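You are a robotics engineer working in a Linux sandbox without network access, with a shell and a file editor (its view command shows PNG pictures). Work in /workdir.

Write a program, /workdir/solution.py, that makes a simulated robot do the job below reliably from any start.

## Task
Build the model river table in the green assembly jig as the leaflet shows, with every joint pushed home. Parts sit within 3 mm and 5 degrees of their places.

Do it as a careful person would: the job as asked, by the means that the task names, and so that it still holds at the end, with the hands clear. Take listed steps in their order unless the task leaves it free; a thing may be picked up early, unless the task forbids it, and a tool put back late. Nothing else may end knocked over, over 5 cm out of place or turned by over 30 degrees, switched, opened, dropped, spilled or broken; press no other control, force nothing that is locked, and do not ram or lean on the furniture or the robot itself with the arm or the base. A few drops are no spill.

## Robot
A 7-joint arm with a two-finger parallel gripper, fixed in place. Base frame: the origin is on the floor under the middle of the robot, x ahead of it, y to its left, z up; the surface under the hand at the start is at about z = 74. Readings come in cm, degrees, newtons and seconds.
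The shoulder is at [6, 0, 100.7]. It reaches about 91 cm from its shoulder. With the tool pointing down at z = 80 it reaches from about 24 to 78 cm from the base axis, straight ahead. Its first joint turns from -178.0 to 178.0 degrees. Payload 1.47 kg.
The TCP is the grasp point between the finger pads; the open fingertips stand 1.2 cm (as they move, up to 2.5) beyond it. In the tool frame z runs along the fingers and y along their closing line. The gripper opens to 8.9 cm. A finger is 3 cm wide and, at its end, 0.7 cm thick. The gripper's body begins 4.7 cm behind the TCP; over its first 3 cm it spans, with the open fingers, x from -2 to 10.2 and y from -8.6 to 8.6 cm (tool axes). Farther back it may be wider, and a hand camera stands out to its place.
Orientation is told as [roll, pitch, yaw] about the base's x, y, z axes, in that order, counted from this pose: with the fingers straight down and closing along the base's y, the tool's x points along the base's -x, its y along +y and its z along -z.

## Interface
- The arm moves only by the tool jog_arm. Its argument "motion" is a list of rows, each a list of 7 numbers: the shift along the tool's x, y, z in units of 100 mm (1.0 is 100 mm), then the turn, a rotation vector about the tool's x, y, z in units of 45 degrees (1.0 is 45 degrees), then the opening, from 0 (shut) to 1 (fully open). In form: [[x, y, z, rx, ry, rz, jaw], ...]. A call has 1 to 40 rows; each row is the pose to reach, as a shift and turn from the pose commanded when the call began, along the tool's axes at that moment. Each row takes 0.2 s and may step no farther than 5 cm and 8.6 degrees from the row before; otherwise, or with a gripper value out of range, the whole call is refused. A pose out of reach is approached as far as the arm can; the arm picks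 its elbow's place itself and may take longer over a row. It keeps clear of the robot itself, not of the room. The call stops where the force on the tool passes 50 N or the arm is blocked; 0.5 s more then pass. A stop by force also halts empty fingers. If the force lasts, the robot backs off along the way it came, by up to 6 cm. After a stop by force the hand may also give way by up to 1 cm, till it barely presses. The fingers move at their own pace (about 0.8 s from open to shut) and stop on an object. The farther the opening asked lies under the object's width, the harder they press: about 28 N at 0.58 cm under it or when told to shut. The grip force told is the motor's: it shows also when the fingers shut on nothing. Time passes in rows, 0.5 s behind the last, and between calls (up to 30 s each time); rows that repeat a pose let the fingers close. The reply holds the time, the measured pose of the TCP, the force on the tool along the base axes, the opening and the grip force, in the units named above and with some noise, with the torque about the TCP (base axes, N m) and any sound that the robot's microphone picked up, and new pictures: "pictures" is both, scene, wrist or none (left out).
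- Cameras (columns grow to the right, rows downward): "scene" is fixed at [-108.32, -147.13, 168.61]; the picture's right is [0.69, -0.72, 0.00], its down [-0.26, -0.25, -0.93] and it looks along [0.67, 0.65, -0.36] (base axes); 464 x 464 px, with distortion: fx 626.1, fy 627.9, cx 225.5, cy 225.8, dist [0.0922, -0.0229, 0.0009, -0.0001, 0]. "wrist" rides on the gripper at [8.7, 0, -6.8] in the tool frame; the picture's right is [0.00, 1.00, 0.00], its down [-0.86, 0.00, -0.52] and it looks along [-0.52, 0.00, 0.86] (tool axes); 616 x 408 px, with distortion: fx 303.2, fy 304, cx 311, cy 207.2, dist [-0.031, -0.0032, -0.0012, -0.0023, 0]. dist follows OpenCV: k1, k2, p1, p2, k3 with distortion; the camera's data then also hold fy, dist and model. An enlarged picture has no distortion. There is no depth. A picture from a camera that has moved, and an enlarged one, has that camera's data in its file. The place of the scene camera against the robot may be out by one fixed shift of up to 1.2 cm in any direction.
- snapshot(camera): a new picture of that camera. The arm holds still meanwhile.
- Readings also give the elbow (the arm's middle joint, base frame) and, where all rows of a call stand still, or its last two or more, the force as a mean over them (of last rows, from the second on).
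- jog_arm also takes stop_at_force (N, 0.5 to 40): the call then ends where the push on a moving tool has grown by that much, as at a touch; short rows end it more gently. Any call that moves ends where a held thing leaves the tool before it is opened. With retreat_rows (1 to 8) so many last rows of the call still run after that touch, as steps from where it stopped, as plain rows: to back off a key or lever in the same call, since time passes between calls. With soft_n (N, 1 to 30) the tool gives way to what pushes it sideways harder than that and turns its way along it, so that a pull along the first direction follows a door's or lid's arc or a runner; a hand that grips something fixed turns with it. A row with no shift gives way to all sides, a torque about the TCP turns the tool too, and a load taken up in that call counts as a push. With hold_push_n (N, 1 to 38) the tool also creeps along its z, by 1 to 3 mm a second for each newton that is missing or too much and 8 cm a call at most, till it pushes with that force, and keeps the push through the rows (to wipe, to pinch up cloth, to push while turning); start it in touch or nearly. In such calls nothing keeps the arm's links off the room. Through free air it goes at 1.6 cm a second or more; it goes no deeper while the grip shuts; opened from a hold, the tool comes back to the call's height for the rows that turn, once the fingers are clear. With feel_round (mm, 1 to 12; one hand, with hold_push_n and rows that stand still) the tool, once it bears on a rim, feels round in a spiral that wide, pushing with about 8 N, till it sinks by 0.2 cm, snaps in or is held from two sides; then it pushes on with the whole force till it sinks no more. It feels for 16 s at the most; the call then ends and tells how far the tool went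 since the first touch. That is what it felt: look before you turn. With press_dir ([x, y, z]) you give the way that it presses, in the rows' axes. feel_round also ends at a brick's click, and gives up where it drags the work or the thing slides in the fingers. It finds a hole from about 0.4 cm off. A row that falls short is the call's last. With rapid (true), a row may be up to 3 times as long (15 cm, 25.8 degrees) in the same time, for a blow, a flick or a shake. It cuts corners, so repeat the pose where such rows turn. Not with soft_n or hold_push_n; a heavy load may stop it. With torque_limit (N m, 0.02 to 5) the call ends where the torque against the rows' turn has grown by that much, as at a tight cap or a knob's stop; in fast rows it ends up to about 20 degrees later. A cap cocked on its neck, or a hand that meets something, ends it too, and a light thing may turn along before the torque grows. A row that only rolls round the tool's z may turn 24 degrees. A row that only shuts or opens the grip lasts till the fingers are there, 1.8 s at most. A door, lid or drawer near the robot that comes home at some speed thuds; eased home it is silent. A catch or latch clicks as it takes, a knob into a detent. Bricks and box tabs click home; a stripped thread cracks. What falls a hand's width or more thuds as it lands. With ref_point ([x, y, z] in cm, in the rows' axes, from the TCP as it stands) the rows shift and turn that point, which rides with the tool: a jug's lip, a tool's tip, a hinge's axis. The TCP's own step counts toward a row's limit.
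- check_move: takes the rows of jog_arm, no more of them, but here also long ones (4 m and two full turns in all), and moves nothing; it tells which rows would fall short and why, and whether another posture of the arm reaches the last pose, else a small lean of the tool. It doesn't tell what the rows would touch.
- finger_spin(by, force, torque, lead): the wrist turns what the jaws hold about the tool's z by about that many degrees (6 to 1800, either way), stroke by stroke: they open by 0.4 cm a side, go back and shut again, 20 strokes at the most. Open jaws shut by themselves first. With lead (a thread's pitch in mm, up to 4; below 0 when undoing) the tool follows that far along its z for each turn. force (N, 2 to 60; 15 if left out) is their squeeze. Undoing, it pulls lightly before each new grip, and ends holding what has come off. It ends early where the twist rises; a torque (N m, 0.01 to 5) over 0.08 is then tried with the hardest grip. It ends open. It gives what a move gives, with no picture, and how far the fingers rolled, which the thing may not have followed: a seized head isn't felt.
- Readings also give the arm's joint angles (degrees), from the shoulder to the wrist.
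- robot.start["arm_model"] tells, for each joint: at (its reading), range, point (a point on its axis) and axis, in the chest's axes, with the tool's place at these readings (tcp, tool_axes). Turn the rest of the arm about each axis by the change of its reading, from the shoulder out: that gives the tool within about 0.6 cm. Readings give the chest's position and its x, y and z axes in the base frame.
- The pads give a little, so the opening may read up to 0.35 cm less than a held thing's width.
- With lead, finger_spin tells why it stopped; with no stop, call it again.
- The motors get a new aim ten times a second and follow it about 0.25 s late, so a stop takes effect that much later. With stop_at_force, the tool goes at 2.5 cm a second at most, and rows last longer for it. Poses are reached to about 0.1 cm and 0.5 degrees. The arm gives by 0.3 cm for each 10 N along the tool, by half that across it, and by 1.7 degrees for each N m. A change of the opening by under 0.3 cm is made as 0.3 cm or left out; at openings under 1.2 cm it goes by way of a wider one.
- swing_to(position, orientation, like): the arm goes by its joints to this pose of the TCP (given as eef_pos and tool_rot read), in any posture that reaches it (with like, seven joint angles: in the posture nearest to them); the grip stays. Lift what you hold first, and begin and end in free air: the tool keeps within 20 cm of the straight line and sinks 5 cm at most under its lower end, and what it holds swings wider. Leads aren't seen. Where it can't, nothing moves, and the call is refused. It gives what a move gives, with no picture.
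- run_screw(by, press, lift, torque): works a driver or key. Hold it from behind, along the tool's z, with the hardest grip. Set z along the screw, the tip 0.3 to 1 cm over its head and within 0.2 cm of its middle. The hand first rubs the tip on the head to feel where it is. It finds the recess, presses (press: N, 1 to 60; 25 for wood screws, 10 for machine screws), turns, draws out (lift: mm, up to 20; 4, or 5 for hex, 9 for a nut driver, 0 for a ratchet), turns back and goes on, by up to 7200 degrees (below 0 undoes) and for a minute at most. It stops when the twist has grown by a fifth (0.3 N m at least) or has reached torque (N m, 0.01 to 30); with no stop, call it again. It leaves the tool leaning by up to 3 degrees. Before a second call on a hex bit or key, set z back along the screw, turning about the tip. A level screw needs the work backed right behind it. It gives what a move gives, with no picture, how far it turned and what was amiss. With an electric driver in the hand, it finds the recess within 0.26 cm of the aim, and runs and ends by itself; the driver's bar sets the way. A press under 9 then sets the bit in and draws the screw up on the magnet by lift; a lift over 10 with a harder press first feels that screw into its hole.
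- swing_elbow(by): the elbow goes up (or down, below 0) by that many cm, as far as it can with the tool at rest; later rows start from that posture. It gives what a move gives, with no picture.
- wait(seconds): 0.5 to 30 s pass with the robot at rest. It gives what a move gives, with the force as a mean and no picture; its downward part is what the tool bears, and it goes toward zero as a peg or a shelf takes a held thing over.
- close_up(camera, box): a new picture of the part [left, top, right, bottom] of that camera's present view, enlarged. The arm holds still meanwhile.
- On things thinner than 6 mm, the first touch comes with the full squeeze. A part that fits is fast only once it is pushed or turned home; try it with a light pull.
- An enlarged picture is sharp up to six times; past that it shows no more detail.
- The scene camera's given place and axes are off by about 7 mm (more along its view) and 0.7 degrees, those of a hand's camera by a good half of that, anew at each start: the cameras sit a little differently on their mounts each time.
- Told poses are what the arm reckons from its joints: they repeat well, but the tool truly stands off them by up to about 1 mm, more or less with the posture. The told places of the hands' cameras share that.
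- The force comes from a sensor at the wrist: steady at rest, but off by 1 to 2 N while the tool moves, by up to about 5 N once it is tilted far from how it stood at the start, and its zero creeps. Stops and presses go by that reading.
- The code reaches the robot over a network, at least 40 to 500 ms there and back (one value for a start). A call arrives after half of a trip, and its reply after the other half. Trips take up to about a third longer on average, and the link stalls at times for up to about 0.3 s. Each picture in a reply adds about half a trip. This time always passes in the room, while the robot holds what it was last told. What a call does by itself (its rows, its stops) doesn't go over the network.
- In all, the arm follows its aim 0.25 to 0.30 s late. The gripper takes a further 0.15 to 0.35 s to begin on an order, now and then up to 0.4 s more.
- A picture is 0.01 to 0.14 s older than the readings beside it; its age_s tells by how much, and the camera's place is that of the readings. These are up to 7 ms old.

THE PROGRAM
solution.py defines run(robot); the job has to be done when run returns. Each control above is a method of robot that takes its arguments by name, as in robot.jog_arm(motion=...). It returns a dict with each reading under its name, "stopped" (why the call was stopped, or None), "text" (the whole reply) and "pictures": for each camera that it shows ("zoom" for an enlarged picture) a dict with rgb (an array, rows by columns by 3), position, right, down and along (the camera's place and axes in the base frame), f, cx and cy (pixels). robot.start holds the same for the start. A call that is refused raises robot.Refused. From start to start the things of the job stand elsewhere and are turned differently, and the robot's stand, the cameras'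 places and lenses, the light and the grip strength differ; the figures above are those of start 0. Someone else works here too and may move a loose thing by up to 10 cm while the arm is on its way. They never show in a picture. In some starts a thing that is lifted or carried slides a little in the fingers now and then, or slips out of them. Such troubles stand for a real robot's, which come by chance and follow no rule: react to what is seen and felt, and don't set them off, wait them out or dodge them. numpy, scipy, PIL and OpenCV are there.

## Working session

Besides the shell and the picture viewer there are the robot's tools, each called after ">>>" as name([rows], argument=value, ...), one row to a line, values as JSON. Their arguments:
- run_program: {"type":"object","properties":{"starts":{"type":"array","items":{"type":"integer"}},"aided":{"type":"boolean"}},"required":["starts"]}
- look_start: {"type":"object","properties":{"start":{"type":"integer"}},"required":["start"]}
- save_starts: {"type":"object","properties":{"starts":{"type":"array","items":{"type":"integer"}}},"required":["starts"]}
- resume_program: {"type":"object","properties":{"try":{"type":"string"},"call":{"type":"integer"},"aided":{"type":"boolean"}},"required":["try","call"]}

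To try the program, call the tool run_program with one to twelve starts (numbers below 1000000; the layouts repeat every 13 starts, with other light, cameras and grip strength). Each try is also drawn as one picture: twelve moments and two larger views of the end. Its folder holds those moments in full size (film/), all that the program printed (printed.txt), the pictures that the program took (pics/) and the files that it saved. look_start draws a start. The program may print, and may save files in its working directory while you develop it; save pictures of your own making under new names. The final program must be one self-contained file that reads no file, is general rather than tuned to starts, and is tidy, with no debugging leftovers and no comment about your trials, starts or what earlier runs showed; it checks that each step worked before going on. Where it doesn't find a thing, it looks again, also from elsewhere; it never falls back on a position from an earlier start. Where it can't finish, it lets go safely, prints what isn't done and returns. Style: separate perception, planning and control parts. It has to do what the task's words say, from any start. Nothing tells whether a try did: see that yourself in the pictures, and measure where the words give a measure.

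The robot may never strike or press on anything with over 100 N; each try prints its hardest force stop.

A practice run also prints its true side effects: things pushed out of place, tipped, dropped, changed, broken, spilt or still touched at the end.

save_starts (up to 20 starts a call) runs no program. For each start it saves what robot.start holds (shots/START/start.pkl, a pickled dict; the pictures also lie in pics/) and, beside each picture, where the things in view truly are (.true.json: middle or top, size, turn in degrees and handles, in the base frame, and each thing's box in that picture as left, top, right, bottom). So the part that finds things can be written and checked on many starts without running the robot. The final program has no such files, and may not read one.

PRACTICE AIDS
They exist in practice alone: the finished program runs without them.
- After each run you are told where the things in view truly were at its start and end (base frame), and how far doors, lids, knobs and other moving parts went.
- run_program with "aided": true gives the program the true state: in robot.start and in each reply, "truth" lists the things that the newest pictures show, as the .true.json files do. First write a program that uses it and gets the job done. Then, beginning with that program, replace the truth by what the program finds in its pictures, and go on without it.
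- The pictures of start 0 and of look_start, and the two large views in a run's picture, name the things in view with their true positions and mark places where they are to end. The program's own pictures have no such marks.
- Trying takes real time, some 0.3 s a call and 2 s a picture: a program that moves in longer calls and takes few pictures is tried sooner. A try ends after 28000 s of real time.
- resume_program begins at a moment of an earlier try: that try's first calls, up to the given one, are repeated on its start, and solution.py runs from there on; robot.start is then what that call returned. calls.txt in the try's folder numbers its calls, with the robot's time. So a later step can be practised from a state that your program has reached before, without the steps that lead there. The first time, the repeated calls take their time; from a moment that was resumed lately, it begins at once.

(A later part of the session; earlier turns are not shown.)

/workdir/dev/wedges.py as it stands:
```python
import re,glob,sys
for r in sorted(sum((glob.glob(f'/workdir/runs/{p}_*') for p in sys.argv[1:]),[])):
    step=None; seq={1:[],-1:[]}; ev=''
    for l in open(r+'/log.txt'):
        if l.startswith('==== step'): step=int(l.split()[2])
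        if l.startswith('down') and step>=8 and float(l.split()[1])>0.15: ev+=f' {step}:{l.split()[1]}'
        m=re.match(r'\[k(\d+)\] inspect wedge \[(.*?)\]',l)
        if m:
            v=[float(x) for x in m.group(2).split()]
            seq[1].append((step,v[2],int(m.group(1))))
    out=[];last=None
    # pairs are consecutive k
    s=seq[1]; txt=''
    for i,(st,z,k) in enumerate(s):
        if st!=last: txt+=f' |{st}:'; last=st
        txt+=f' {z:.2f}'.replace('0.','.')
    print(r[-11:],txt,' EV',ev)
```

View /workdir/dev/a.png

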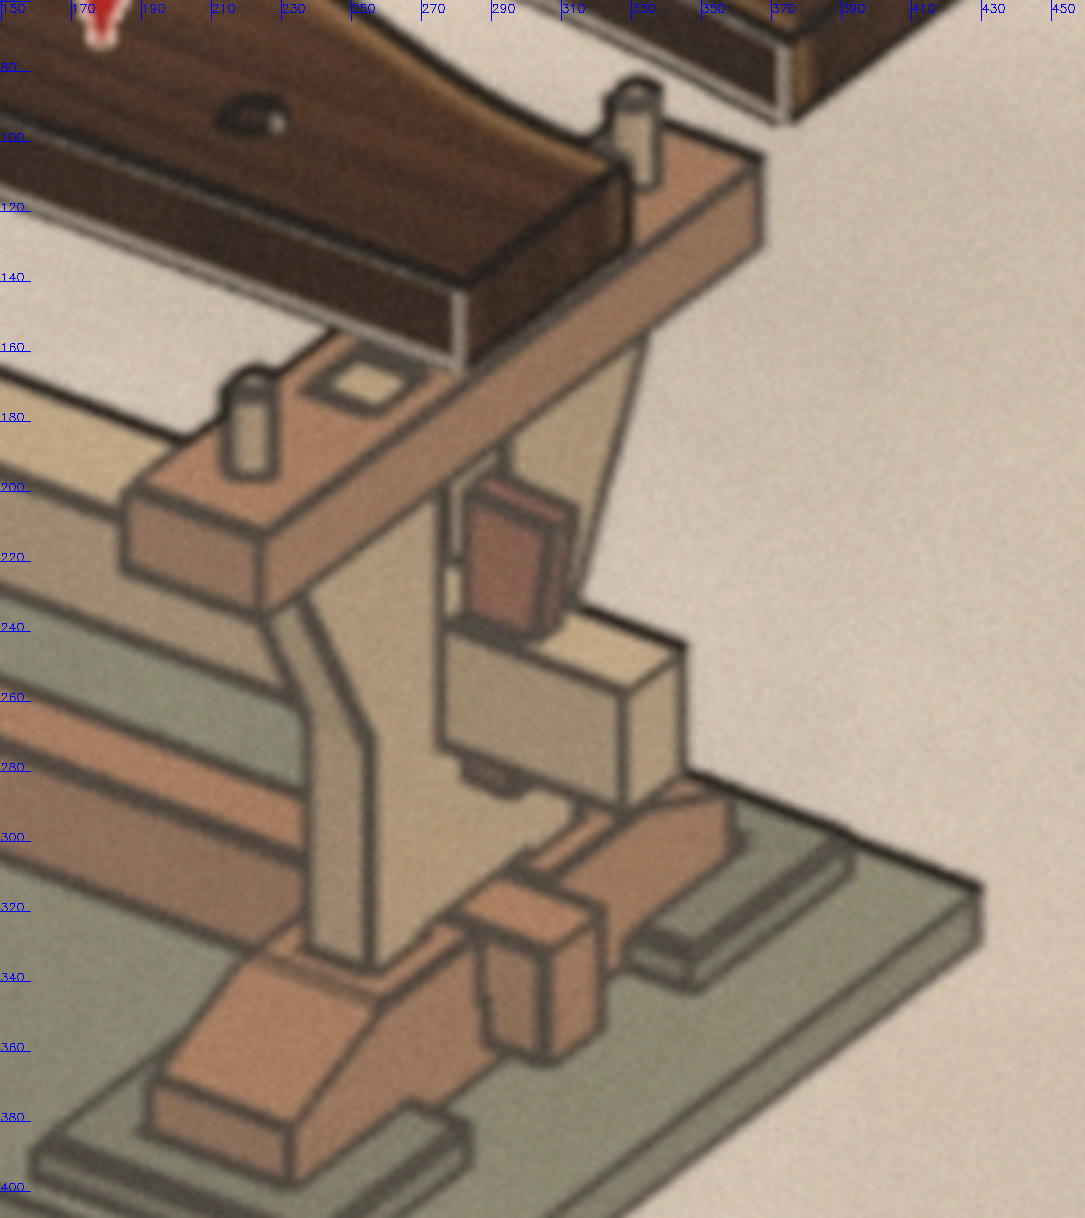

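```bash
cd /workdir; python3 dev/wedges.py 041 040 | cut -c1-150; sed -n 330,455p src/45_plan.py
```

```text
040_start50  |6: .46 .17 .12 .18 .10 |7: .03 .53 .21 .20 -.29 .10 |9: -.29 .04 |12: -.51 .22  EV 
040_start51  |6: .43 -.02 -.05 |7: .30 .05 -.18 .01 |8: -.10 .01 |9: -.21 .03 |12: -.21 -.04  EV 
040_start52  |6: .21 .09 .09 |7: .12 -.31 .03 -.32 |9: -.02 -.40 |11: -.02 -.44 |12: -.15 -.46  EV  11:1.11 11:1.58 11:1.58 11:1.58 11:1.57 11:1.59 11
040_start53   EV 
040_start54  |6: .39 .04 -.02 |7: -.03 .43 .05 -.08 .05 |9: -.13 .00 |12: -.13 -.12  EV 
040_start55  |6: .31 -.02 -.09 |7: .55 .11 -.06 .03 |9: -.06 .09 -.05 .04 |12: -.03 .00  EV 
040_start56  |6: .36 .17 .02 .06 |7: .44 -.07 .03 -.06 |9: .04 -.05 |12: -.14 -.07 -.12 -.06  EV  9:0.2
040_start57   EV 
040_start58  |6: .51 .03 .05 |7: .41 .03 -.10 .04 |9: -.12 -.07 |11: .04 -.40 |12: .01 -.41  EV  10:1.85
040_start59  |6: .27 .03 .03 |7: .04 .47 .03 -.27 .03 |9: -.30 -.03 |11: -.26 .05 |12: -.38 -.04  EV 
040_start60  |6: .33 .16 .13 .14 |7: .39 -.02 -.14 -.03 |9: -.17 -.01 -.17 -.09 |12: -.19 -.15  EV 
040_start61  |6: .40 .07 .02 |7: .49 .01 -.00 -.05 |9: .00 -.03 |10: -.05 -.04 |12: -.08 -.10  EV 
041_start62  |6: .40 .38 |7: .38 .08 -.05 .07 |8: -.05 .08  EV 
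041_start63  |6: .47 .49 |7: -.02 .39 -.04 .07 |9: -.15 -.37 |12: -.32 -.24  EV 
041_start64  |6: .41 .34 |7: .33 .43 -.08 .16 -.04 -.05 |9: -.07 -.01 -.14 -.08 |12: -.16 -.17  EV  11:1.33 11:1.33
041_start65  |6: .54 .50 |7: -.16 .45 -.13 .10 |9: -.03 -.20 |12: .00 -.28  EV  11:1.4
041_start66  |6: .43 .40 |7: .23 -.03 .33 -.04 .19 .13 |9: .02 -.03 |12: -.02 -.16  EV 
041_start67  |6: .43 .40 |7: .20 .06 .29 .02 .17 .12 |9: .10 .03 |12: .08 -.02  EV 
041_start68  |6: .43 .41 |7: .51 -.02 -.13 -.02 |9: -.13 -.04 |12: -.14 -.13  EV 
041_start69  |6: .03 .04 |7: .22 .06 -.21 .04 |9: -.28 -.09 |10: -.27 -.07 |12: -.26 -.11  EV 
041_start70  |6: .37 .39 |7: .24 -.01 .38 -.06 .09 |9: .09 -.04 |12: .03 -.20  EV 
041_start71  |6: .40 .39 |7: .35 .11 .33 .00 .15 .15 |9: .12 .00 |12: .08 -.16 .04 -.20  EV 
041_start72  |6: .41 .38 |7: .16 .07 .23 .07 .14 .10 |9: .06 -.02 |12: -.05 -.05  EV 
041_start73  |6: .42 .45 |7: .44 -.22 .50 .08 -.39 -.04 |9: -.38 .06 |12: -.47 .02  EV 
    return [(tips, attitude) for tips, attitude in TALL_RESTS.get(kind, LONG_RESTS) if attitude[2] @ tool[:, 2] < -0.6]


def clasps_from_above(kind, pose, askew):
    """Grips on the handles of a part in this pose, with the hand leaning and, if allowed, turned and rolled askew."""
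    back, centre = invert(pose), carry(pose, kind.shape.centre)
    skews, rolls = ((0, -12, 12, -24, 24, -36, 36), (0, -8, 8, -16, 16)) if askew else ((0,), (0,))
    for handle in handles(kind):
        frame, width = pose @ handle.frame, handle.size[1]
        middle, across = frame[:3, 3], frame[:3, 1]
        if abs(across[2]) > 0.6:
            continue
        top = middle[2] + np.abs(frame[2, :3]) @ (handle.size[0], 0, handle.size[2]) / 2
        lever = np.linalg.norm(np.cross(middle - centre, across))
        for half, skew, roll in itertools.product((0, 180), skews, rolls):
            square = turn(z=heading(across) - 90) @ turn(x=np.degrees(np.arcsin(across[2]))) @ turn(z=half)
            closing = turn(z=skew) @ square @ turn(x=roll)
            settling = back @ shift(*middle) @ closing @ invert(square) @ shift(*-middle) @ pose
            tops = top + square[2, 1] * np.array([-width, width]) / 2
            for lean in (0, -12, 12, -22, 22, -32, 32, -42, 42, -48, 48, -52, 52):
                attitude = closing @ turn(y=lean)
                reached = rests(kind, back @ square @ turn(y=lean) @ FINGERS_DOWN)
                corners = carry(attitude, [[(x, y * width / 2, 0) for x in (-1.55, 1.55)] for y in (-1, 1)])
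                contact = carry(attitude, (np.clip(lean / 20, -1, 1), 0, 0))
                tool = shift(*(middle - contact)[:2], (tops - corners[..., 2].min(1)).min()) @ attitude @ FINGERS_DOWN @ shift(z=-fingertip(width))
                for rank, depth in enumerate((1.9, 1.3, 0.98, 0.75, 0.48) if reached else ()):
                    cost = 30 * reached[0][0] + abs(lean) / 15 + abs(skew) / 10 + abs(roll) / 5 + lever / 3 + rank
                    yield Grip(cost, back @ shift(z=-depth) @ tool, width, settling)


def clasps(thing, askew=True):
    """Ways to take a part only to move it: first those that get it nearest to upright, and of them the least askew."""
    found = list(clasps_from_above(thing.kind, thing.pose, askew))
    if thing.pose[2, 2] < 0.5 and thing.kind not in TALL_RESTS:
        found += [grip for grip in clasps_from_above(thing.kind, np.eye(4), False) if thing.pose[2] @ grip.tool[:, 2] < -0.6]
    return sorted(found, key=lambda grip: grip.cost)


def has_failed(thing, grip):
    """Whether the fingers have two failures on record at much the same place, shutting the same way."""
    tip = thing.pose @ grip.tool @ shift(z=fingertip(grip.width))
    return 2 <= sum(np.linalg.norm(tip[:2, 3] - miss[:2, 3]) < 1.5 and tip[2, 3] > miss[2, 3] - 0.25 and abs(tip[:3, 1] @ miss[:3, 1]) > 0.9
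                    for miss in thing.misses)


def load_boxes(kind, hold):
    """The room that a held part needs, in the tool's frame; a leg can sink far in the fingers without falling out."""
    load = kind.shape.boxes.at(hold)
    return Boxes.joined([load, load.at(shift(z=1.0))]) if kind is LEG else load


def lowest_point(boxes):
    return (boxes.centres[:, 2] - (np.abs(boxes.axes[:, 2]) * boxes.halves).sum(1)).min()


def raking(point, outward, lean, roll):
    """The tool's pose in which the shut fingers reach out along this heading and touch down on the point."""
    tool = turn(z=outward + 180) @ turn(y=lean) @ FINGERS_DOWN @ turn(z=roll)
    corners = finger_boxes(0).at(tool).corners()
    return shift(*(point - corners[corners[:, 2] < corners[:, 2].min() + 0.01].mean(0))) @ tool


def view_pose(point, distance, yaw, pitch):
    """The tool's pose from which the camera has the point a little above the picture's middle."""
    attitude = turn(z=yaw) @ turn(y=pitch) @ FINGERS_DOWN
    seen = carry(attitude @ CAMERA_MOUNT, distance * unit(np.array([0, -0.08, 1])))
    return shift(*(point - seen)) @ attitude


def backed(tool, distance):
    return tool @ shift(z=-distance)


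class Planner:
    """Checks poses and ways for reach and for room."""
    LOW_THINGS = Boxes.spanning([[(-200, -200, 0), (200, 200, BENCH + 2.5)]])

    def __init__(self, kinematics, world):
        self.kinematics, self.world = kinematics, world

    def room(self, tool, gap, obstacles, load=None, joints=None):
        """The least gap between the obstacles and the arm with its load; below 0 if out of reach."""
        joints = self.kinematics.posture(tool) if joints is None else joints
        if joints is None:
            return -10.0
        carried = Boxes.joined([hand_boxes(gap)] + ([load] if load else []))
        return Boxes.joined([carried.at(tool), self.kinematics.forearm(joints)]).gap_to(obstacles)

    def opening(self, tool, width, obstacles, slacks, margin=0.08):
        """The widest opening with which the hand can come down to the pose, or leave it; or None."""
        if self.room(tool, width, obstacles) < margin:
            return None
        for slack in slacks:
            gap = min(FULL_GAP, width + 2 * slack)
            if all(self.room(backed(tool, back), gap, obstacles) > margin for back in (0, 2, 4)):
                return gap
        return None

    def raised(self, tool, height, inward=0.0):
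        """The pose at that height, drawn towards the shoulder as far as asked or as the reach needs."""
        radius, azimuth = self.kinematics.polar(tool)
        for pull in np.r_[inward + np.array([0, 1, 2, 4, 7, 11, 16]), -2, -4]:
            pose = turn(z=azimuth) @ shift(x=-min(pull, max(radius - 28, 0))) @ turn(z=-azimuth) @ tool
            pose[2, 3] = max(height, tool[2, 3])
            joints = self.kinematics.posture(pose)
            if joints is not None:
                return pose, joints
        return None

    def is_clear(self, start, end, gap, obstacles, load):
        """Whether the straight way keeps clear of the obstacles, or at least comes no nearer than its start."""
        margin = min(0.5, self.room(start, gap, obstacles, load) - 0.1)
        return all(self.room(pose, gap, obstacles, load) >= margin for pose in between(start, end, 1.0))

    def overhead(self, pose):
        """An easy pose high over the bench, in the same direction from the shoulder."""
        azimuth = self.kinematics.polar(pose)[1]
        return shift(*self.kinematics.shoulder[:2]) @ turn(z=azimuth) @ shift(42, 0, BENCH + 42) @ turn(z=180) @ FINGERS_DOWN

    def way_down(self, goal, gap, obstacles, load=None, step=3.0):
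        """A route to the goal from overhead, at the last along the fingers if need be; or None."""
        for pose in (backed(goal, distance) for distance in (0, 5, 10)):
            if self.is_clear(goal, pose, gap, obstacles, load) and (arch := self.arch(self.overhead(goal), pose, gap, obstacles, load, step)):
                return [self.overhead(goal)] + arch[0], arch[1] + between(pose, goal, 1.0)
        return None
```

```bash
cd /workdir; sed -n 518,680p src/45_plan.py
```

```text
        for distance, pitch, facing in itertools.product((35, 25, 48), (22, -5, -20, -33), range(90, 450, 15)):
            pose = view_pose(point, distance, azimuth + facing, pitch)
            apart = [difference(pose @ CAMERA_MOUNT, other @ CAMERA_MOUNT)[0] > distance / 2 - 1 for other in chosen]
            if len(chosen) < count and all(apart) and self.room(pose, FULL_GAP, obstacles) > 1.5:
                chosen.append(pose)
        return sorted(chosen, key=lambda pose: self.kinematics.posture(pose)[6])

    def can_fetch(self, thing, grip, opening, obstacles):
        """Whether the hand can come down to this grip, and then lift the part and carry it off."""
        tool, load = thing.pose @ grip.tool, load_boxes(thing.kind, invert(grip.shut))
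        lifted = shift(z=2.0) @ tool
        return (self.is_clear(tool, lifted, grip.width, obstacles, load) and self.way_down(lifted, grip.width, obstacles, load)
                and self.way_down(backed(tool, 4), opening, Boxes.joined([obstacles, thing.boxes])))

    def choose_grip(self, thing, step):
        """A grip, its opening, and the seat, that leave room both where the part lies and where it goes."""
        obstacles = self.world.obstacles(thing)
        for grip in grips(thing.kind):
            tool = thing.pose @ grip.tool
            opening = tool[2, 2] < -0.6 and not has_failed(thing, grip) and self.opening(tool, grip.width, obstacles, (0.8, 0.5, 0.25))
            seats = [seat for seat in self.world.seats(step) if opening and self.can_fit(step, seat, grip.tool, grip.width, obstacles)]
            if seats and self.can_fetch(thing, grip, opening, obstacles):
                return grip, opening, min(seats, key=lambda seat: abs(self.kinematics.posture(seat @ grip.tool)[6]))
        return None

    def can_fit(self, step, seat, tool, width, obstacles, margin=0.08):
        """Whether a part can be taken down to just over its seat and let go, with the tool at this pose in the part's frame."""
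        last = shift(z=release_height(step, tool, width) + 0.2) @ seat @ tool
        return (self.opening(last, width, obstacles, (0.3,), margin) is not None
                and self.room(shift(z=step.hover) @ seat @ tool, width, obstacles) > margin)

    def choose_clasp(self, thing, choices=None):
        """A grip and its opening by which a part can be lifted and taken away."""
        shape, obstacles = thing.kind.shape, self.world.obstacles(thing)
        neighbours = Boxes.joined(other.boxes for other in self.world.others(thing))
        least, floor = min(0.3, thing.boxes.gap_to(neighbours) - 0.01), min(BENCH, carry(thing.pose, shape.vertices)[:, 2].min())
        dead_ends = []
        for grip in clasps(thing) if choices is None else choices:
            tool, hand, load = thing.pose @ grip.tool, hand_boxes(grip.width), shape.boxes.at(invert(grip.shut))
            rest = on_bench(thing.kind, rests(thing.kind, grip.shut)[0][1], thing.middle)
            if (has_failed(thing, grip) or min(lowest_point(hand.at(tool)) - floor, lowest_point(hand.at(rest @ grip.shut)) - BENCH) < 0.2
                    or hand.at(tool).gap_to(obstacles) < 0.2 or hand_boxes(grip.width + 0.6).gap_to(load) < 0.03
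                    or load.at(tool).gap_to(neighbours) < least or bite(thing.kind, grip.shut, grip.width) < 0.35
                    or self.room(tool, grip.width, obstacles) < 0.2):
                continue
            free = [gap for gap in np.arange(grip.width, FULL_GAP, 0.2) if hand_boxes(gap).at(tool).gap_to(thing.boxes) > 0.05]
            opening = free and self.opening(tool, free[0], obstacles, (0.6, 0.3))
            if opening and all(difference(tool, other)[1] > 9 for other in dead_ends):
                if self.can_fetch(thing, grip, opening, obstacles):
                    return grip, opening
                dead_ends.append(tool)
        return None

    def can_take(self, thing):
        return bool(self.choose_grip(thing, self.world.last_step(thing.kind)) or self.choose_clasp(thing))

    def within(self, world):
        return Planner(self.kinematics, world)

    def hemmed_in(self):
        """A part beside the jig that can be moved now, but could not be taken for its step once the table has grown."""
        world = self.world
        for thing in world.parts():
            if thing.seat is None and thing.moves < 2 and thing.boxes.gap_to(world.jig.boxes, 10) < 10:
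                later = self.within(world.before_fitting(thing))
                if not later.choose_grip(thing, world.last_step(thing.kind)) and self.choose_clasp(thing):
                    return thing
        return None

    def in_the_way(self, thing):
        """A loose part that can be moved and that, alone or with others nearer, keeps the hand from this one."""
        near = sorted((other for other in self.world.parts() if other.seat is None and other is not thing),
                      key=lambda other: other.boxes.gap_to(thing.boxes, 30))[:5]
        for count in range(1, len(near) + 1):
            if self.within(self.world.without(near[:count])).can_take(thing):
                return next((other for other in near[:count][::-1] if self.choose_clasp(other)), None)
        return None

    def free_spots(self, thing, attitude, away_from):
        """Poses on the bench with room all round for a part in this attitude; the nearest first."""
        world, shoulder = self.world, self.kinematics.shoulder[:2]
        around = Boxes.joined([world.clutter] + [other.boxes for other in world.others(thing)] + [other.boxes.grown(20) for other in away_from])
        grid = np.array(list(itertools.product(np.arange(-70, 71, 2.5), repeat=2))) + shoulder
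        grid = grid[world.on_bench(grid) & (np.linalg.norm(grid - shoulder, axis=1) > 30)]
        grid = grid[np.argsort(np.linalg.norm(grid - thing.middle[:2], axis=1))]
        change = thing.pose @ invert(attitude)
        nearest = heading([change[0, 0] + change[1, 1], change[1, 0] - change[0, 1]])
        tall = np.ptp(carry(attitude, thing.kind.shape.vertices)[:, 2]) > 4
        for (margin, reach), point in itertools.product(((10, 64), (6, 64), (3, 64), (1.5, 64), (0.6, 70))[0 if tall else 2:], grid):
            spot = Boxes.spanning([[(*point, BENCH), (*point, BENCH + 1)]])
            if np.linalg.norm(point - shoulder) < reach and spot.gap_to(around, margin) >= margin:
                for angle in (0, 30, -30, 60, -60, 90, -90, 135, -135, 180):
                    pose = on_bench(thing.kind, turn(z=nearest + angle) @ attitude, point)
                    boxes = thing.kind.shape.boxes.at(pose)
                    if world.on_bench(boxes.corners()).all() and boxes.gap_to(around, margin) >= margin:
                        yield pose

    def choose_spot(self, thing, hold, width, away_from=()):
        """A free place for the held part, where it can be taken for its step, or else be tipped further towards upright."""
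        kind, world, held = thing.kind, self.world, Grip(0, invert(hold), width)
        obstacles = world.obstacles(thing)
        now, later = self.within(world.without([thing])), self.within(world.before_fitting(thing).without([thing]))
        for tips, attitude in rests(kind, held.tool):
            lying = Thing(kind, on_bench(kind, attitude, thing.middle))
            if lowest_point(hand_boxes(width).at(lying.pose @ held.tool)) < BENCH + 0.1:
                continue
            onward = [grip for grip in clasps(lying, askew=False) if rests(kind, grip.shut)[0][0] < tips]
            for placed in (Thing(kind, pose) for pose in self.free_spots(thing, attitude, away_from)):
                opening = self.opening(placed.pose @ held.tool, width, obstacles, (0.9,))
                if (opening and (now.choose_clasp(placed, onward) if tips else later.choose_grip(placed, world.last_step(kind)))
                        and self.can_fetch(placed, held, opening, obstacles)):
                    return placed.pose
        return None

    def ways_out(self, thing):
        """Level shifts that give a loose part clearly more room or bring it within easy reach; the best first."""
        neighbours, found = Boxes.joined(other.boxes for other in self.world.others(thing)), []

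        def beyond_reach(way):
            return max(0.0, self.kinematics.polar(way @ shift(*thing.middle))[0] - 78)
        now, far = thing.boxes.gap_to(neighbours, 4), beyond_reach(np.eye(4))
        for angle in range(0, 360, 6):
            for length in range(1, 31):
                way = shift(*turn(z=angle)[:3, 0] * length)
                boxes = thing.boxes.at(way)
                room = boxes.gap_to(neighbours, 4)
                if room < min(now - 0.15, 0.2):
                    break
                ease = room + far - beyond_reach(way)
                if ease > max(now, 0) + 0.7 and self.world.on_bench(boxes.corners(), 2 + far).all():
                    found.append((ease - 0.08 * length, way))
        return [way for _, way in sorted(found, key=lambda entry: -entry[0])]

    def choose_drag(self, thing):
        """The pose in which the shut fingers touch the top of a loose part, and the shift that draws it clear; or None."""
        obstacles, tops = self.world.obstacles(thing), []
        for handle in handles(thing.kind):
            over = (thing.pose @ handle.frame)[:3, 3] + (0, 0, 40)
            tops.append(over - (0, 0, thing.boxes.first_hit(over, np.array([[0, 0, -1.0]]))[0]))
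        tops = sorted((top for top in tops if top[2] > BENCH), key=lambda top: np.linalg.norm((top - thing.middle)[:2]))
        tools = [shift(*top) @ pinch(0, 0, 0, 0, yaw, lean) for lean in (0, -15, 15, -30, 30) for top in tops[:4] for yaw in range(0, 360, 30)]
        tools += [raking(top, self.kinematics.polar(thing.pose)[1] + aside, lean, roll)
                  for top in tops[:6] for lean in (40, 46, 52, 58) for aside in (0, -15, 15) for roll in (0, 90, -90)]
        tools = [tool for tool in tools if self.room(tool, 0, obstacles) > 0.2]
        for way, tool in itertools.product(self.ways_out(thing)[:40], tools):
            if (all(self.room(pose, 0, obstacles) > 0.2 for pose in between(tool, way @ tool, 1.5)[::-1])
                    and all(self.way_down(shift(z=1.5) @ end, 0, obstacles) for end in (tool, way @ tool))):
                return tool, way
        return None

    def choose_press(self, thing, point):
        """The pose in which the shut fingers touch a fitted part at this point of its top; or None."""
        obstacles, base = self.world.obstacles(thing), heading(thing.pose[:3, 0])
        for offset, lean, yaw in itertools.product((0, -0.6, 0.6, -1.2, 1.2, -1.7, 1.7), (0, -6, 6), (0, 180, 90, 270)):
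            tool = shift(*point) @ turn(z=base + yaw) @ pinch(offset, 0, 0, 0, 0, lean)
            if all(self.room(shift(z=height) @ tool, 0, obstacles) > 0.03 for height in (0.1, 1.5, 3, 5)):
                return tool
        return None
```

```bash
cd /workdir; wc -l src/*.py; cat src/80_job.py src/90_run.py
```

```text
   161 src/00_head.py
   238 src/10_models.py
    22 src/15_kinds.py
   207 src/20_vision.py
   154 src/25_detect.py
   283 src/30_locate.py
    67 src/40_kinematics.py
   677 src/45_plan.py
   103 src/60_arm.py
    47 src/65_eye.py
   272 src/70_hand.py
   214 src/75_scout.py
   136 src/80_job.py
     8 src/90_run.py
  2589 total
# ======================================================================================
# The job
# ======================================================================================

class Job:
    """Works through the leaflet; after a setback it looks again and goes on from what it finds."""
    SETBACKS = 10               # at one step
    MOVES = 8                   # of one part from place to place on the bench

    def __init__(self, robot):
        self.world = World()
        arm = Arm(robot)
        self.planner = Planner(arm.kinematics, self.world)
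        self.hand = Hand(arm, Eye(arm), self.planner)
        self.scout = Scout(self.hand)
        self.review_due = False     # all fitted parts have to be looked over before the work goes on

    def build(self):
        """Tells whether the table was finished."""
        setbacks = collections.Counter()
        while max(setbacks.values(), default=0) < self.SETBACKS:
            try:
                if not self.advance():
                    return True
                checkpoint(self)
            except Exception as error:
                setbacks[len(self.world.open_steps())] += getattr(error, "weight", 1)
                print(f"Setback: {error}.")
                isinstance(error, Trouble) or log(traceback.format_exc()[-1500:])
                checkpoint(self)
        return False

    def wind_up(self):
        """Sets down whatever is still held, and takes the hand clear of the bench."""
        hand = self.hand
        for action in (self.put_away, hand.set_down_here, hand.park):
            try:
                if hand.held or action == hand.park:
                    action()
            except Exception as error:
                print(f"Setback: {error}.")

    def advance(self):
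        """Does the next thing that is due; tells whether there was one."""
        world, steps = self.world, self.world.open_steps()
        lost = [thing for thing in world.things if thing.lost]
        if world.area is None:
            self.scout.survey()
        elif self.hand.held:
            self.put_away()
        elif lost:
            self.scout.search(lost[0])
        elif steps and (seated := world.find_seated()):
            thing, thing.step, thing.seat = seated
            self.review_due = True
        elif self.review_due and world.fitted():
            self.secure(world.fitted())
            self.review_due = False
        elif not steps:
            return False
        elif thing := self.planner.hemmed_in():
            self.relocate(thing)
        else:
            self.fit(world.next_step())
        return True

    def fit(self, step):
        """Fits a part for the step, or else moves what has to be moved before it can."""
        world, planner = self.world, self.planner
        parts = sorted(world.loose(step.kind), key=lambda thing: planner.kinematics.polar(thing.pose)[0])
        for thing in parts:
            if choice := planner.choose_grip(thing, step):
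                log("==== step", self.world.steps.index(step), step.kind.name, "t", self.hand.arm.reading["time_s"])
                self.scout.sight(thing, choice[0])
                if choice := planner.choose_grip(thing, step):
                    grip, opening, seat = choice
                    self.hand.take(thing, grip, opening)
                    self.review_due = True
                    self.hand.insert(step, seat)
                    self.secure([thing] + (world.fitted(BEARER) if step.kind is WALNUT else []))
                    self.review_due = step.kind in (STRETCHER, WEDGE, RIVER) or (step.kind is BEARER and not world.loose(BEARER))
                    return
        parts = world.blocking(step) or parts
        for thing in parts:
            clasp = planner.choose_clasp(thing)
            firm = clasp and not thing.misses and bite(thing.kind, clasp[0].shut, clasp[0].width) > min(0.7, 0.6 * thing.kind.shape.size.min())
            if not firm and thing.moves < self.MOVES // 2 and (drag := planner.choose_drag(thing)):
                log("==== drag", thing.kind.name, drag[1][:2, 3], drag[0][:3, 2], "t", self.hand.arm.reading["time_s"])
                thing.moves += 1
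                return self.hand.drag(thing, *drag)
            if clasp:
                return self.relocate(thing)
        for thing in parts:
            if neighbour := planner.in_the_way(thing):
                return self.relocate(neighbour, away_from=[thing])
        parts[0].lost, parts[0].misses = True, ()
        raise Trouble(f"the hand can't get at the {step.kind.name}")

    def relocate(self, thing, away_from=()):
        log("==== relocate", thing.kind.name, "t", self.hand.arm.reading["time_s"])
        thing.moves += 1
        self.scout.sight(thing, self.planner.choose_clasp(thing)[0])
        clasp = self.planner.choose_clasp(thing)
        if clasp is None or thing.moves > self.MOVES:
            raise Trouble(f"the {thing.kind.name} can't be brought to where it can be taken")
        log("clasp", clasp[0].cost, clasp[1], (thing.pose @ clasp[0].tool)[:3, 2], clasp[0].tool[:3, 3])
        self.hand.take(thing, *clasp)
        self.put_away(away_from)

    def put_away(self, away_from=()):
        """Sets the held part down where it can be taken for its step."""
        hand = self.hand
        spot = self.planner.choose_spot(hand.held, hand.hold, hand.width, away_from)
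        log("spot", None if spot is None else twist_of(spot))
        hand.set_down(hand.origin if spot is None else spot)

    def secure(self, things):
        """Checks that fitted parts are home, presses those that stand proud, and gives up those that are out."""
        world, before = self.world, [thing.pose for thing in things]
        for thing, pose, fit in zip(things, before, self.scout.inspect(things)):
            if world.is_pinned(thing) and not is_missing(fit):
                thing.pose = thing.pose if is_home(thing) else pose
                continue
            if thing.kind is WEDGE and world.loose(WEDGE) and fit.sound and stands_proud(thing) and misfit(thing)[1] < 1:
                continue        # it sinks as its fellow goes in, and is pressed after that
            for effort in (1, 1, 1.5, 2, 2.5):
                due = fit.sound and stands_proud(thing) and (effort == 1 or not is_home(thing))
                if not (due and self.hand.press(thing, effort * thing.step.push)):
                    break
                fit, = self.scout.inspect([thing])
            if is_missing(fit) or not is_home(thing):
                world.loosen(thing)
                thing.lost = not fit.sound
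                raise Trouble(f"the {thing.kind.name} is not in its seat")


def run(robot):
    job = Job(robot)
    finished = job.build()
    job.wind_up()
    if finished:
        print("The table is built, and every part was seen in its seat.")
    else:
        print("Not done:", ", ".join(f"fitting a {step.kind.name}" for step in job.world.open_steps()) or "the last check")
```

```bash
cd /workdir; cat src/70_hand.py
```

```text
class Hand:
    """Moves the hand, and the part in it, among the things on the bench."""
    STRETCH = 13                # rows of a long way after which the elbow and the hold are checked
    NUDGES = ((0, 0), (0, 0), (0.1, 0), (-0.1, 0), (0, 0.1), (0, -0.1), (0.17, 0.12), (-0.17, -0.12), (0.17, -0.12), (-0.17, 0.12))
    # Where a wedge is tried next if it lands on the stretcher: at least this far outward, and this far sideways.
    WEDGE_TRIES = [(outward, sideways) for outward, aside in ((-0.19, 0), (-0.15, 0), (-0.11, 0), (-0.07, 0.05), (-0.03, 0.1), (0.02, 0.05), (0.08, 0.15))
                   for sideways in ((0, aside, -aside) if aside else (0,))]

    def __init__(self, arm, eye, planner):
        self.arm, self.eye, self.planner, self.world = arm, eye, planner, planner.world
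        self.held = None        # the part in the fingers,
        self.hold = None        # its pose in the tool's frame,
        self.width = 0.0        # its width between them,
        self.origin = None      # the pose that it was taken from,
        self.clarity = 0.0      # and the best support that pictures of this hold have had

    def move(self, poses, **options):
        """Tells whether the move ran to its end."""
        ended = self.arm.follow(poses, **options)
        self.check_hold(ended)
        return ended

    def line(self, goal, step, **options):
        return self.move(between(self.arm.aim, goal, step), **options)

    def check_hold(self, ended=True):
        if self.held is None:
            return
        if not ended:
            self.arm.rest(3)
        self.held.pose = self.arm.pose @ self.hold
        if self.arm.gap < 0.5 * self.width:
            thing, self.held = self.held, None
            thing.lost = True
            self.withdraw()
            raise Trouble(f"the {thing.kind.name} slipped out of the fingers")

    def travel(self, goal):
        gap, load = (self.width, load_boxes(self.held.kind, self.hold)) if self.held else (self.arm.opening, None)
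        route = self.planner.route(self.arm.aim, goal, gap, self.world.obstacles(self.held), load)
        if route is None:
            raise Trouble("there is no clear way")
        across, down = route
        for first in range(0, len(across), self.STRETCH):
            ended = self.move(across[first:first + self.STRETCH]) and self.arm.raise_elbow(15 if across[first + self.STRETCH:] else 2)
            self.check_hold(ended)
            if not ended:
                raise Trouble("a move was stopped on the way")
        if not self.move(down):
            raise Trouble("a move was stopped on the way down")

    def withdraw(self, distance=4.0):
        """Backs out along the fingers, or else straight up, as far as there is room."""
        start, obstacles = self.arm.aim, self.world.obstacles(self.held)
        ways = [between(start, goal, 1.0) for goal in (backed(start, distance), shift(z=distance) @ start, backed(start, distance / 2))]
        self.move(max(ways, key=lambda way: min(0.08, *(self.planner.room(pose, self.arm.gap, obstacles) for pose in way))))

    def take(self, thing, grip, opening):
        """Takes a part and lifts it a little."""
        arm, goal, name = self.arm, thing.pose @ grip.tool, thing.kind.name
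        arm.set_opening(opening)
        self.travel(backed(goal, 4))
        arrived = self.line(goal, 0.5, stop_at_force=8)
        if arrived and thing.kind is WEDGE and lowest_point(hand_boxes(grip.width).at(goal)) < lowest_point(thing.boxes) + 0.3:
            self.line(shift(z=-0.3) @ goal, 0.1, stop_at_force=3)       # it lies so flat that the fingertips feel for the bench
        fit = refit(thing, [self.eye.look()], self.world.others(thing), IN_PLACE, 0.4)
        log("at grip", name, grip.cost, opening, arrived, twist_of(invert(goal) @ arm.pose), fit.support, fit.weakest, twist_of(invert(thing.pose) @ fit.pose))
        if arrived and fit.support > 0.4:
            arm.set_opening(0)
            log("shut", arm.gap, grip.width, arm.reading["gripper_force"], arm.reading["contact_force"])
            if -0.45 < arm.gap - grip.width < opening - grip.width - 0.2:
                return self.lift(thing, grip)
            arm.set_opening(opening)
        if fit.support > 0.4:
            thing.misses += 2 * (goal @ shift(z=fingertip(grip.width)),)
        self.withdraw()
        thing.lost = True
        raise Trouble(f"the fingers missed the {name}")

    def lift(self, thing, grip):
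        """Lifts a gripped part a little; if it can't be seen there, or has nearly slid out, it is put back."""
        arm, start = self.arm, self.arm.aim
        self.held, self.width, self.origin, self.clarity = thing, arm.gap, thing.pose, 0.0
        self.hold = invert(arm.pose) @ thing.pose @ grip.settling
        planned, pivot = bite(thing.kind, grip.shut, grip.width), shift(*grip.shut[:3, 3])
        likely = (between(self.hold, invert(arm.pose) @ thing.pose, 5, 4)
                  + [self.hold @ pivot @ turn(z=angle) @ invert(pivot) for angle in (-12, -6, 6, 12)])
        self.line(shift(z=2.0) @ start, 0.5, stop_at_force=20)
        if self.measure_hold(likely) and bite(thing.kind, invert(self.hold), self.width) > min(0.6, 0.6 * planned, planned - 0.35):
            return
        self.line(start, 0.15, stop_at_force=4)
        self.release()
        thing.lost = True
        thing.misses += (start @ shift(z=fingertip(grip.width)),)
        raise Trouble(f"the {thing.kind.name} is not held well")

    def measure_hold(self, likely=()):
        """Finds how the part sits in the fingers, trying the likely holds too; gives the pictures if they showed it."""
        thing, wide = self.held, self.eye.look()
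        self.check_hold()
        thing.pose, others = wide.tool @ self.hold, self.world.others(thing)
        shots = self.eye.photograph([thing], others, wide=wide)
        least = np.clip(0.77 * self.clarity, 0.45, 0.62)
        fit = fit_held(thing, wide.tool, shots, others, least, [wide.tool @ hold for hold in likely])
        keep("hold", thing, self.world, shots, fit)
        log("hold", twist_of(invert(wide.tool) @ fit.pose @ invert(self.hold)), fit.support, fit.weakest)
        if not fit.sound or fit.support < least:
            return None
        thing.pose, self.hold, self.clarity = fit.pose, invert(wide.tool) @ fit.pose, max(self.clarity, fit.support)
        return shots

    def lower(self, poses, force, step=0.15):
        """Takes the held part through the poses, till it meets something."""
        tools = [self.arm.aim] + [pose @ invert(self.hold) for pose in poses]
        return self.move([tool for a, b in zip(tools, tools[1:]) for tool in between(a, b, step, 0.5)], stop_at_force=force)

    def release(self):
        thing, obstacles = self.held, self.world.obstacles(self.held)
        self.held = None
        self.arm.set_opening(self.planner.opening(self.arm.aim, self.width, obstacles, (0.9, 0.6, 0.45)) or self.width + 0.6)
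        self.withdraw()
        return thing

    def confirm_hold(self, step, seat):
        """Measures the hold over the joint and checks that the part can still be fitted with it; gives the pictures."""
        shots = self.measure_hold()
        if not (shots and self.planner.can_fit(step, seat, invert(self.hold), self.width, self.world.obstacles(self.held), -0.1)):
            raise Trouble(f"the {step.kind.name} has shifted in the fingers")
        return shots

    def insert(self, step, seat):
        """Takes the held part to its joint, puts it in and lets it go."""
        self.travel(self.world.target(step, seat, step.hover) @ invert(self.hold))
        if not (self.start_wedge if step.kind is WEDGE else self.sink)(step, seat):
            raise Trouble(f"the {step.kind.name} does not go into its joint")
        self.held.step, self.held.seat = step, seat
        if step.spread:
            self.lower([shift(*self.world.outward(step) * step.spread) @ seat], 4, 0.1)
            self.arm.rest(3)
            log("spread", twist_of(invert(self.world.jig.pose) @ self.arm.pose @ self.hold), self.arm.reading["contact_force"])
            self.held.pose = shift(*self.world.outward(step) * min(step.spread, 0.08)) @ seat
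        if self.world.lean and len(self.world.fitted(WALNUT)) == 2:
            self.world.set_lean(0.0)
            self.lower([self.held.seat], 6, 0.1)
        self.release()

    def sink(self, step, seat):
        """Lowers the held part into its joint; where it meets the rim, it tries again a little aside."""
        world = self.world
        for nudge in self.NUDGES:
            self.confirm_hold(step, seat)
            lowest = release_height(step, invert(self.hold), self.width)
            aside = shift(*world.jig.pose[:3, :2] @ nudge)
            way = [aside @ pose for pose in world.way_in(step, seat, lowest - step.overtravel)]
            self.lower(way[:1], 5, 0.5)
            self.arm.rest(2)
            log("hover", nudge, twist_of(invert(way[0]) @ self.arm.pose @ self.hold))
            self.lower(way[1:], 4)
            height = self.height_over(seat) - lowest
            log("down", height, twist_of(invert(way[-1]) @ self.held.pose), self.arm.reading["contact_force"])
            if height > 0.15 and self.measure_hold():
                height = self.height_over(seat) - lowest
            if 0.15 < height < min(0.9, step.entry - 0.3):
                self.lower([shift(z=-height - step.overtravel) @ self.held.pose], step.push, 0.1)
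                height = self.height_over(seat) - lowest
                log("pushed", height, twist_of(invert(way[-1]) @ self.held.pose), self.arm.reading["contact_force"])
            if height < min(0.9, step.entry - 0.3):
                self.held.pose = shift(z=-lowest) @ self.held.pose
                return True
            self.lower([pose for pose in way[::-1] if pose[2, 3] > self.held.pose[2, 3] + 0.2] + [shift(z=0.7) @ way[0]], 15, 0.4)
        return False

    def start_wedge(self, step, seat):
        """Lowers a wedge till its tip is just past the floor of the leg's notch; it is let go there and pressed afterwards.

        The tip feels its way outward over that floor, so that it passes close to the leg's face. Farther
        out or deeper down, the stiff fingers would force the joint open and the wedge would drop too far.
        """
        world, tries = self.world, list(self.WEDGE_TRIES)
        outward, sideways = tries.pop(0)
        while tries and outward < 0.25:
            slot = self.slot_offset(seat, self.confirm_hold(step, seat))
            aside = world.outward(step) * outward + world.jig.pose[:3, 1] * (slot + sideways)
            over = shift(*aside) @ shift(z=step.entry + 0.5) @ world.target(step, seat)
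            self.lower([over], 5, 0.5)
            self.trim(over)
            start = self.arm.aim
            log("wedge over", outward, sideways, twist_of(invert(world.jig.pose) @ self.arm.pose @ self.hold), self.arm.reading["contact_force"])
            ended = self.line(shift(z=0.5 - self.height_over(seat)) @ start, 0.15, stop_at_force=3)
            self.check_hold(ended=False)
            log("wedge down", ended, twist_of(invert(world.jig.pose) @ self.arm.pose @ self.hold), self.arm.reading["contact_force"])
            if ended and self.height_over(seat) < 0.7:
                return True
            if self.height_over(seat) > 1.4:
                least, sideways = tries.pop(0)
                outward = max(outward, least)
            else:
                outward += 0.035
            self.line(shift(z=1.0) @ start, 0.4)
        return False

    def slot_offset(self, seat, shots):
        """How far sideways the pictures of a held wedge show its slot from where it was measured."""
        stretcher, = self.world.fitted(STRETCHER)
        fit, slot = refit(stretcher, shots, self.world.others(stretcher), IN_PLACE, 0.4), carry(seat, (0, 0, 3))
        log("slot", carry(fit.pose @ invert(stretcher.pose), slot) - slot, fit.support, fit.weakest)
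        return (carry(fit.pose @ invert(stretcher.pose), slot) - slot) @ self.world.jig.pose[:3, 1] * (fit.support > 0.6)

    def trim(self, pose):
        """Brings the held part's lower end exactly to where this pose has it.

        The arm stops only on a grid of poses; leaning the part a little shifts that grid against its end.
        """
        trials = []
        for direction in (None, 0, 180, 90, 270, 45, 225, 135, 315, 22, 202, 112, 292):
            lean = np.eye(4) if direction is None else turn(*0.5 * turn(z=direction)[:3, 0])
            self.move([pose @ lean @ invert(self.hold)] * 3)
            trials.append((np.linalg.norm(self.held.pose[:2, 3] - pose[:2, 3]), self.arm.pose))
            if trials[-1][0] < 0.025:
                break
        log("trim", np.array([trial[0] for trial in trials]))
        self.move([min(trials, key=lambda trial: trial[0])[1]] * 3)

    def height_over(self, seat):
        return self.held.middle[2] - carry(seat, self.held.kind.shape.centre)[2]

    def set_down(self, pose):
        self.travel(shift(z=2.0) @ pose @ invert(self.hold))
        seen = self.measure_hold()
        if self.lower([shift(z=1.5) @ pose], 5, 0.5):
            self.lower([shift(z=-0.2) @ pose], 4)
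        self.held.pose = pose
        self.release().lost = not seen

    def set_down_here(self):
        """Lowers the held part till something bears it, and lets it go."""
        self.lower([shift(z=BENCH - 0.2 - lowest_point(self.held.boxes)) @ self.held.pose], 4, 0.3)
        self.release()

    def park(self):
        self.travel(self.planner.overhead(self.arm.aim))

    def drag(self, thing, tool, way):
        """Sets the shut fingers on a loose part and draws it over the bench."""
        arm = self.arm
        arm.set_opening(0)
        self.travel(shift(z=1.5) @ tool)
        arm.rest(3)
        thing.lost, push = True, float(np.clip(4 + arm.reading["contact_force"][2], 2, 9))     # the sensor is off when the tool leans
        if not self.line(shift(z=-1.0) @ tool, 0.15, stop_at_force=3):
            log("touch", twist_of(invert(tool) @ arm.pose), arm.reading["contact_force"])
            self.line(way @ arm.aim, 0.5, hold_push_n=push, press_dir=(-arm.aim[2, :3]).tolist())
            log("dragged", twist_of(invert(way @ tool) @ arm.pose), arm.reading["contact_force"])
            arm.told_aim, thing.pose = arm.told, way @ thing.pose
        self.line(shift(z=3) @ arm.aim, 0.5)

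    def press(self, thing, force):
        """Presses a fitted part home with the shut fingers, where it stands highest; tells whether they could get at it."""
        tops, homes = (carry(pose, thing.step.pads) for pose in (thing.pose, thing.seat))
        pressed = False
        for pad in np.argsort(homes[:, 2] - tops[:, 2]):
            height, tool = tops[pad, 2] - homes[pad, 2], self.planner.choose_press(thing, tops[pad])
            if height > 0.12 and tool is not None:
                self.arm.set_opening(0)
                self.travel(shift(z=1.5) @ tool)
                self.line(shift(z=-height - thing.step.overtravel - 0.1) @ tool, 0.1, stop_at_force=force)
                log("pressed", height, self.arm.pose[2, 3] - tool[2, 3], self.arm.reading["contact_force"])
                self.line(shift(z=3) @ tool, 0.5)
                pressed = True
        return pressed
```

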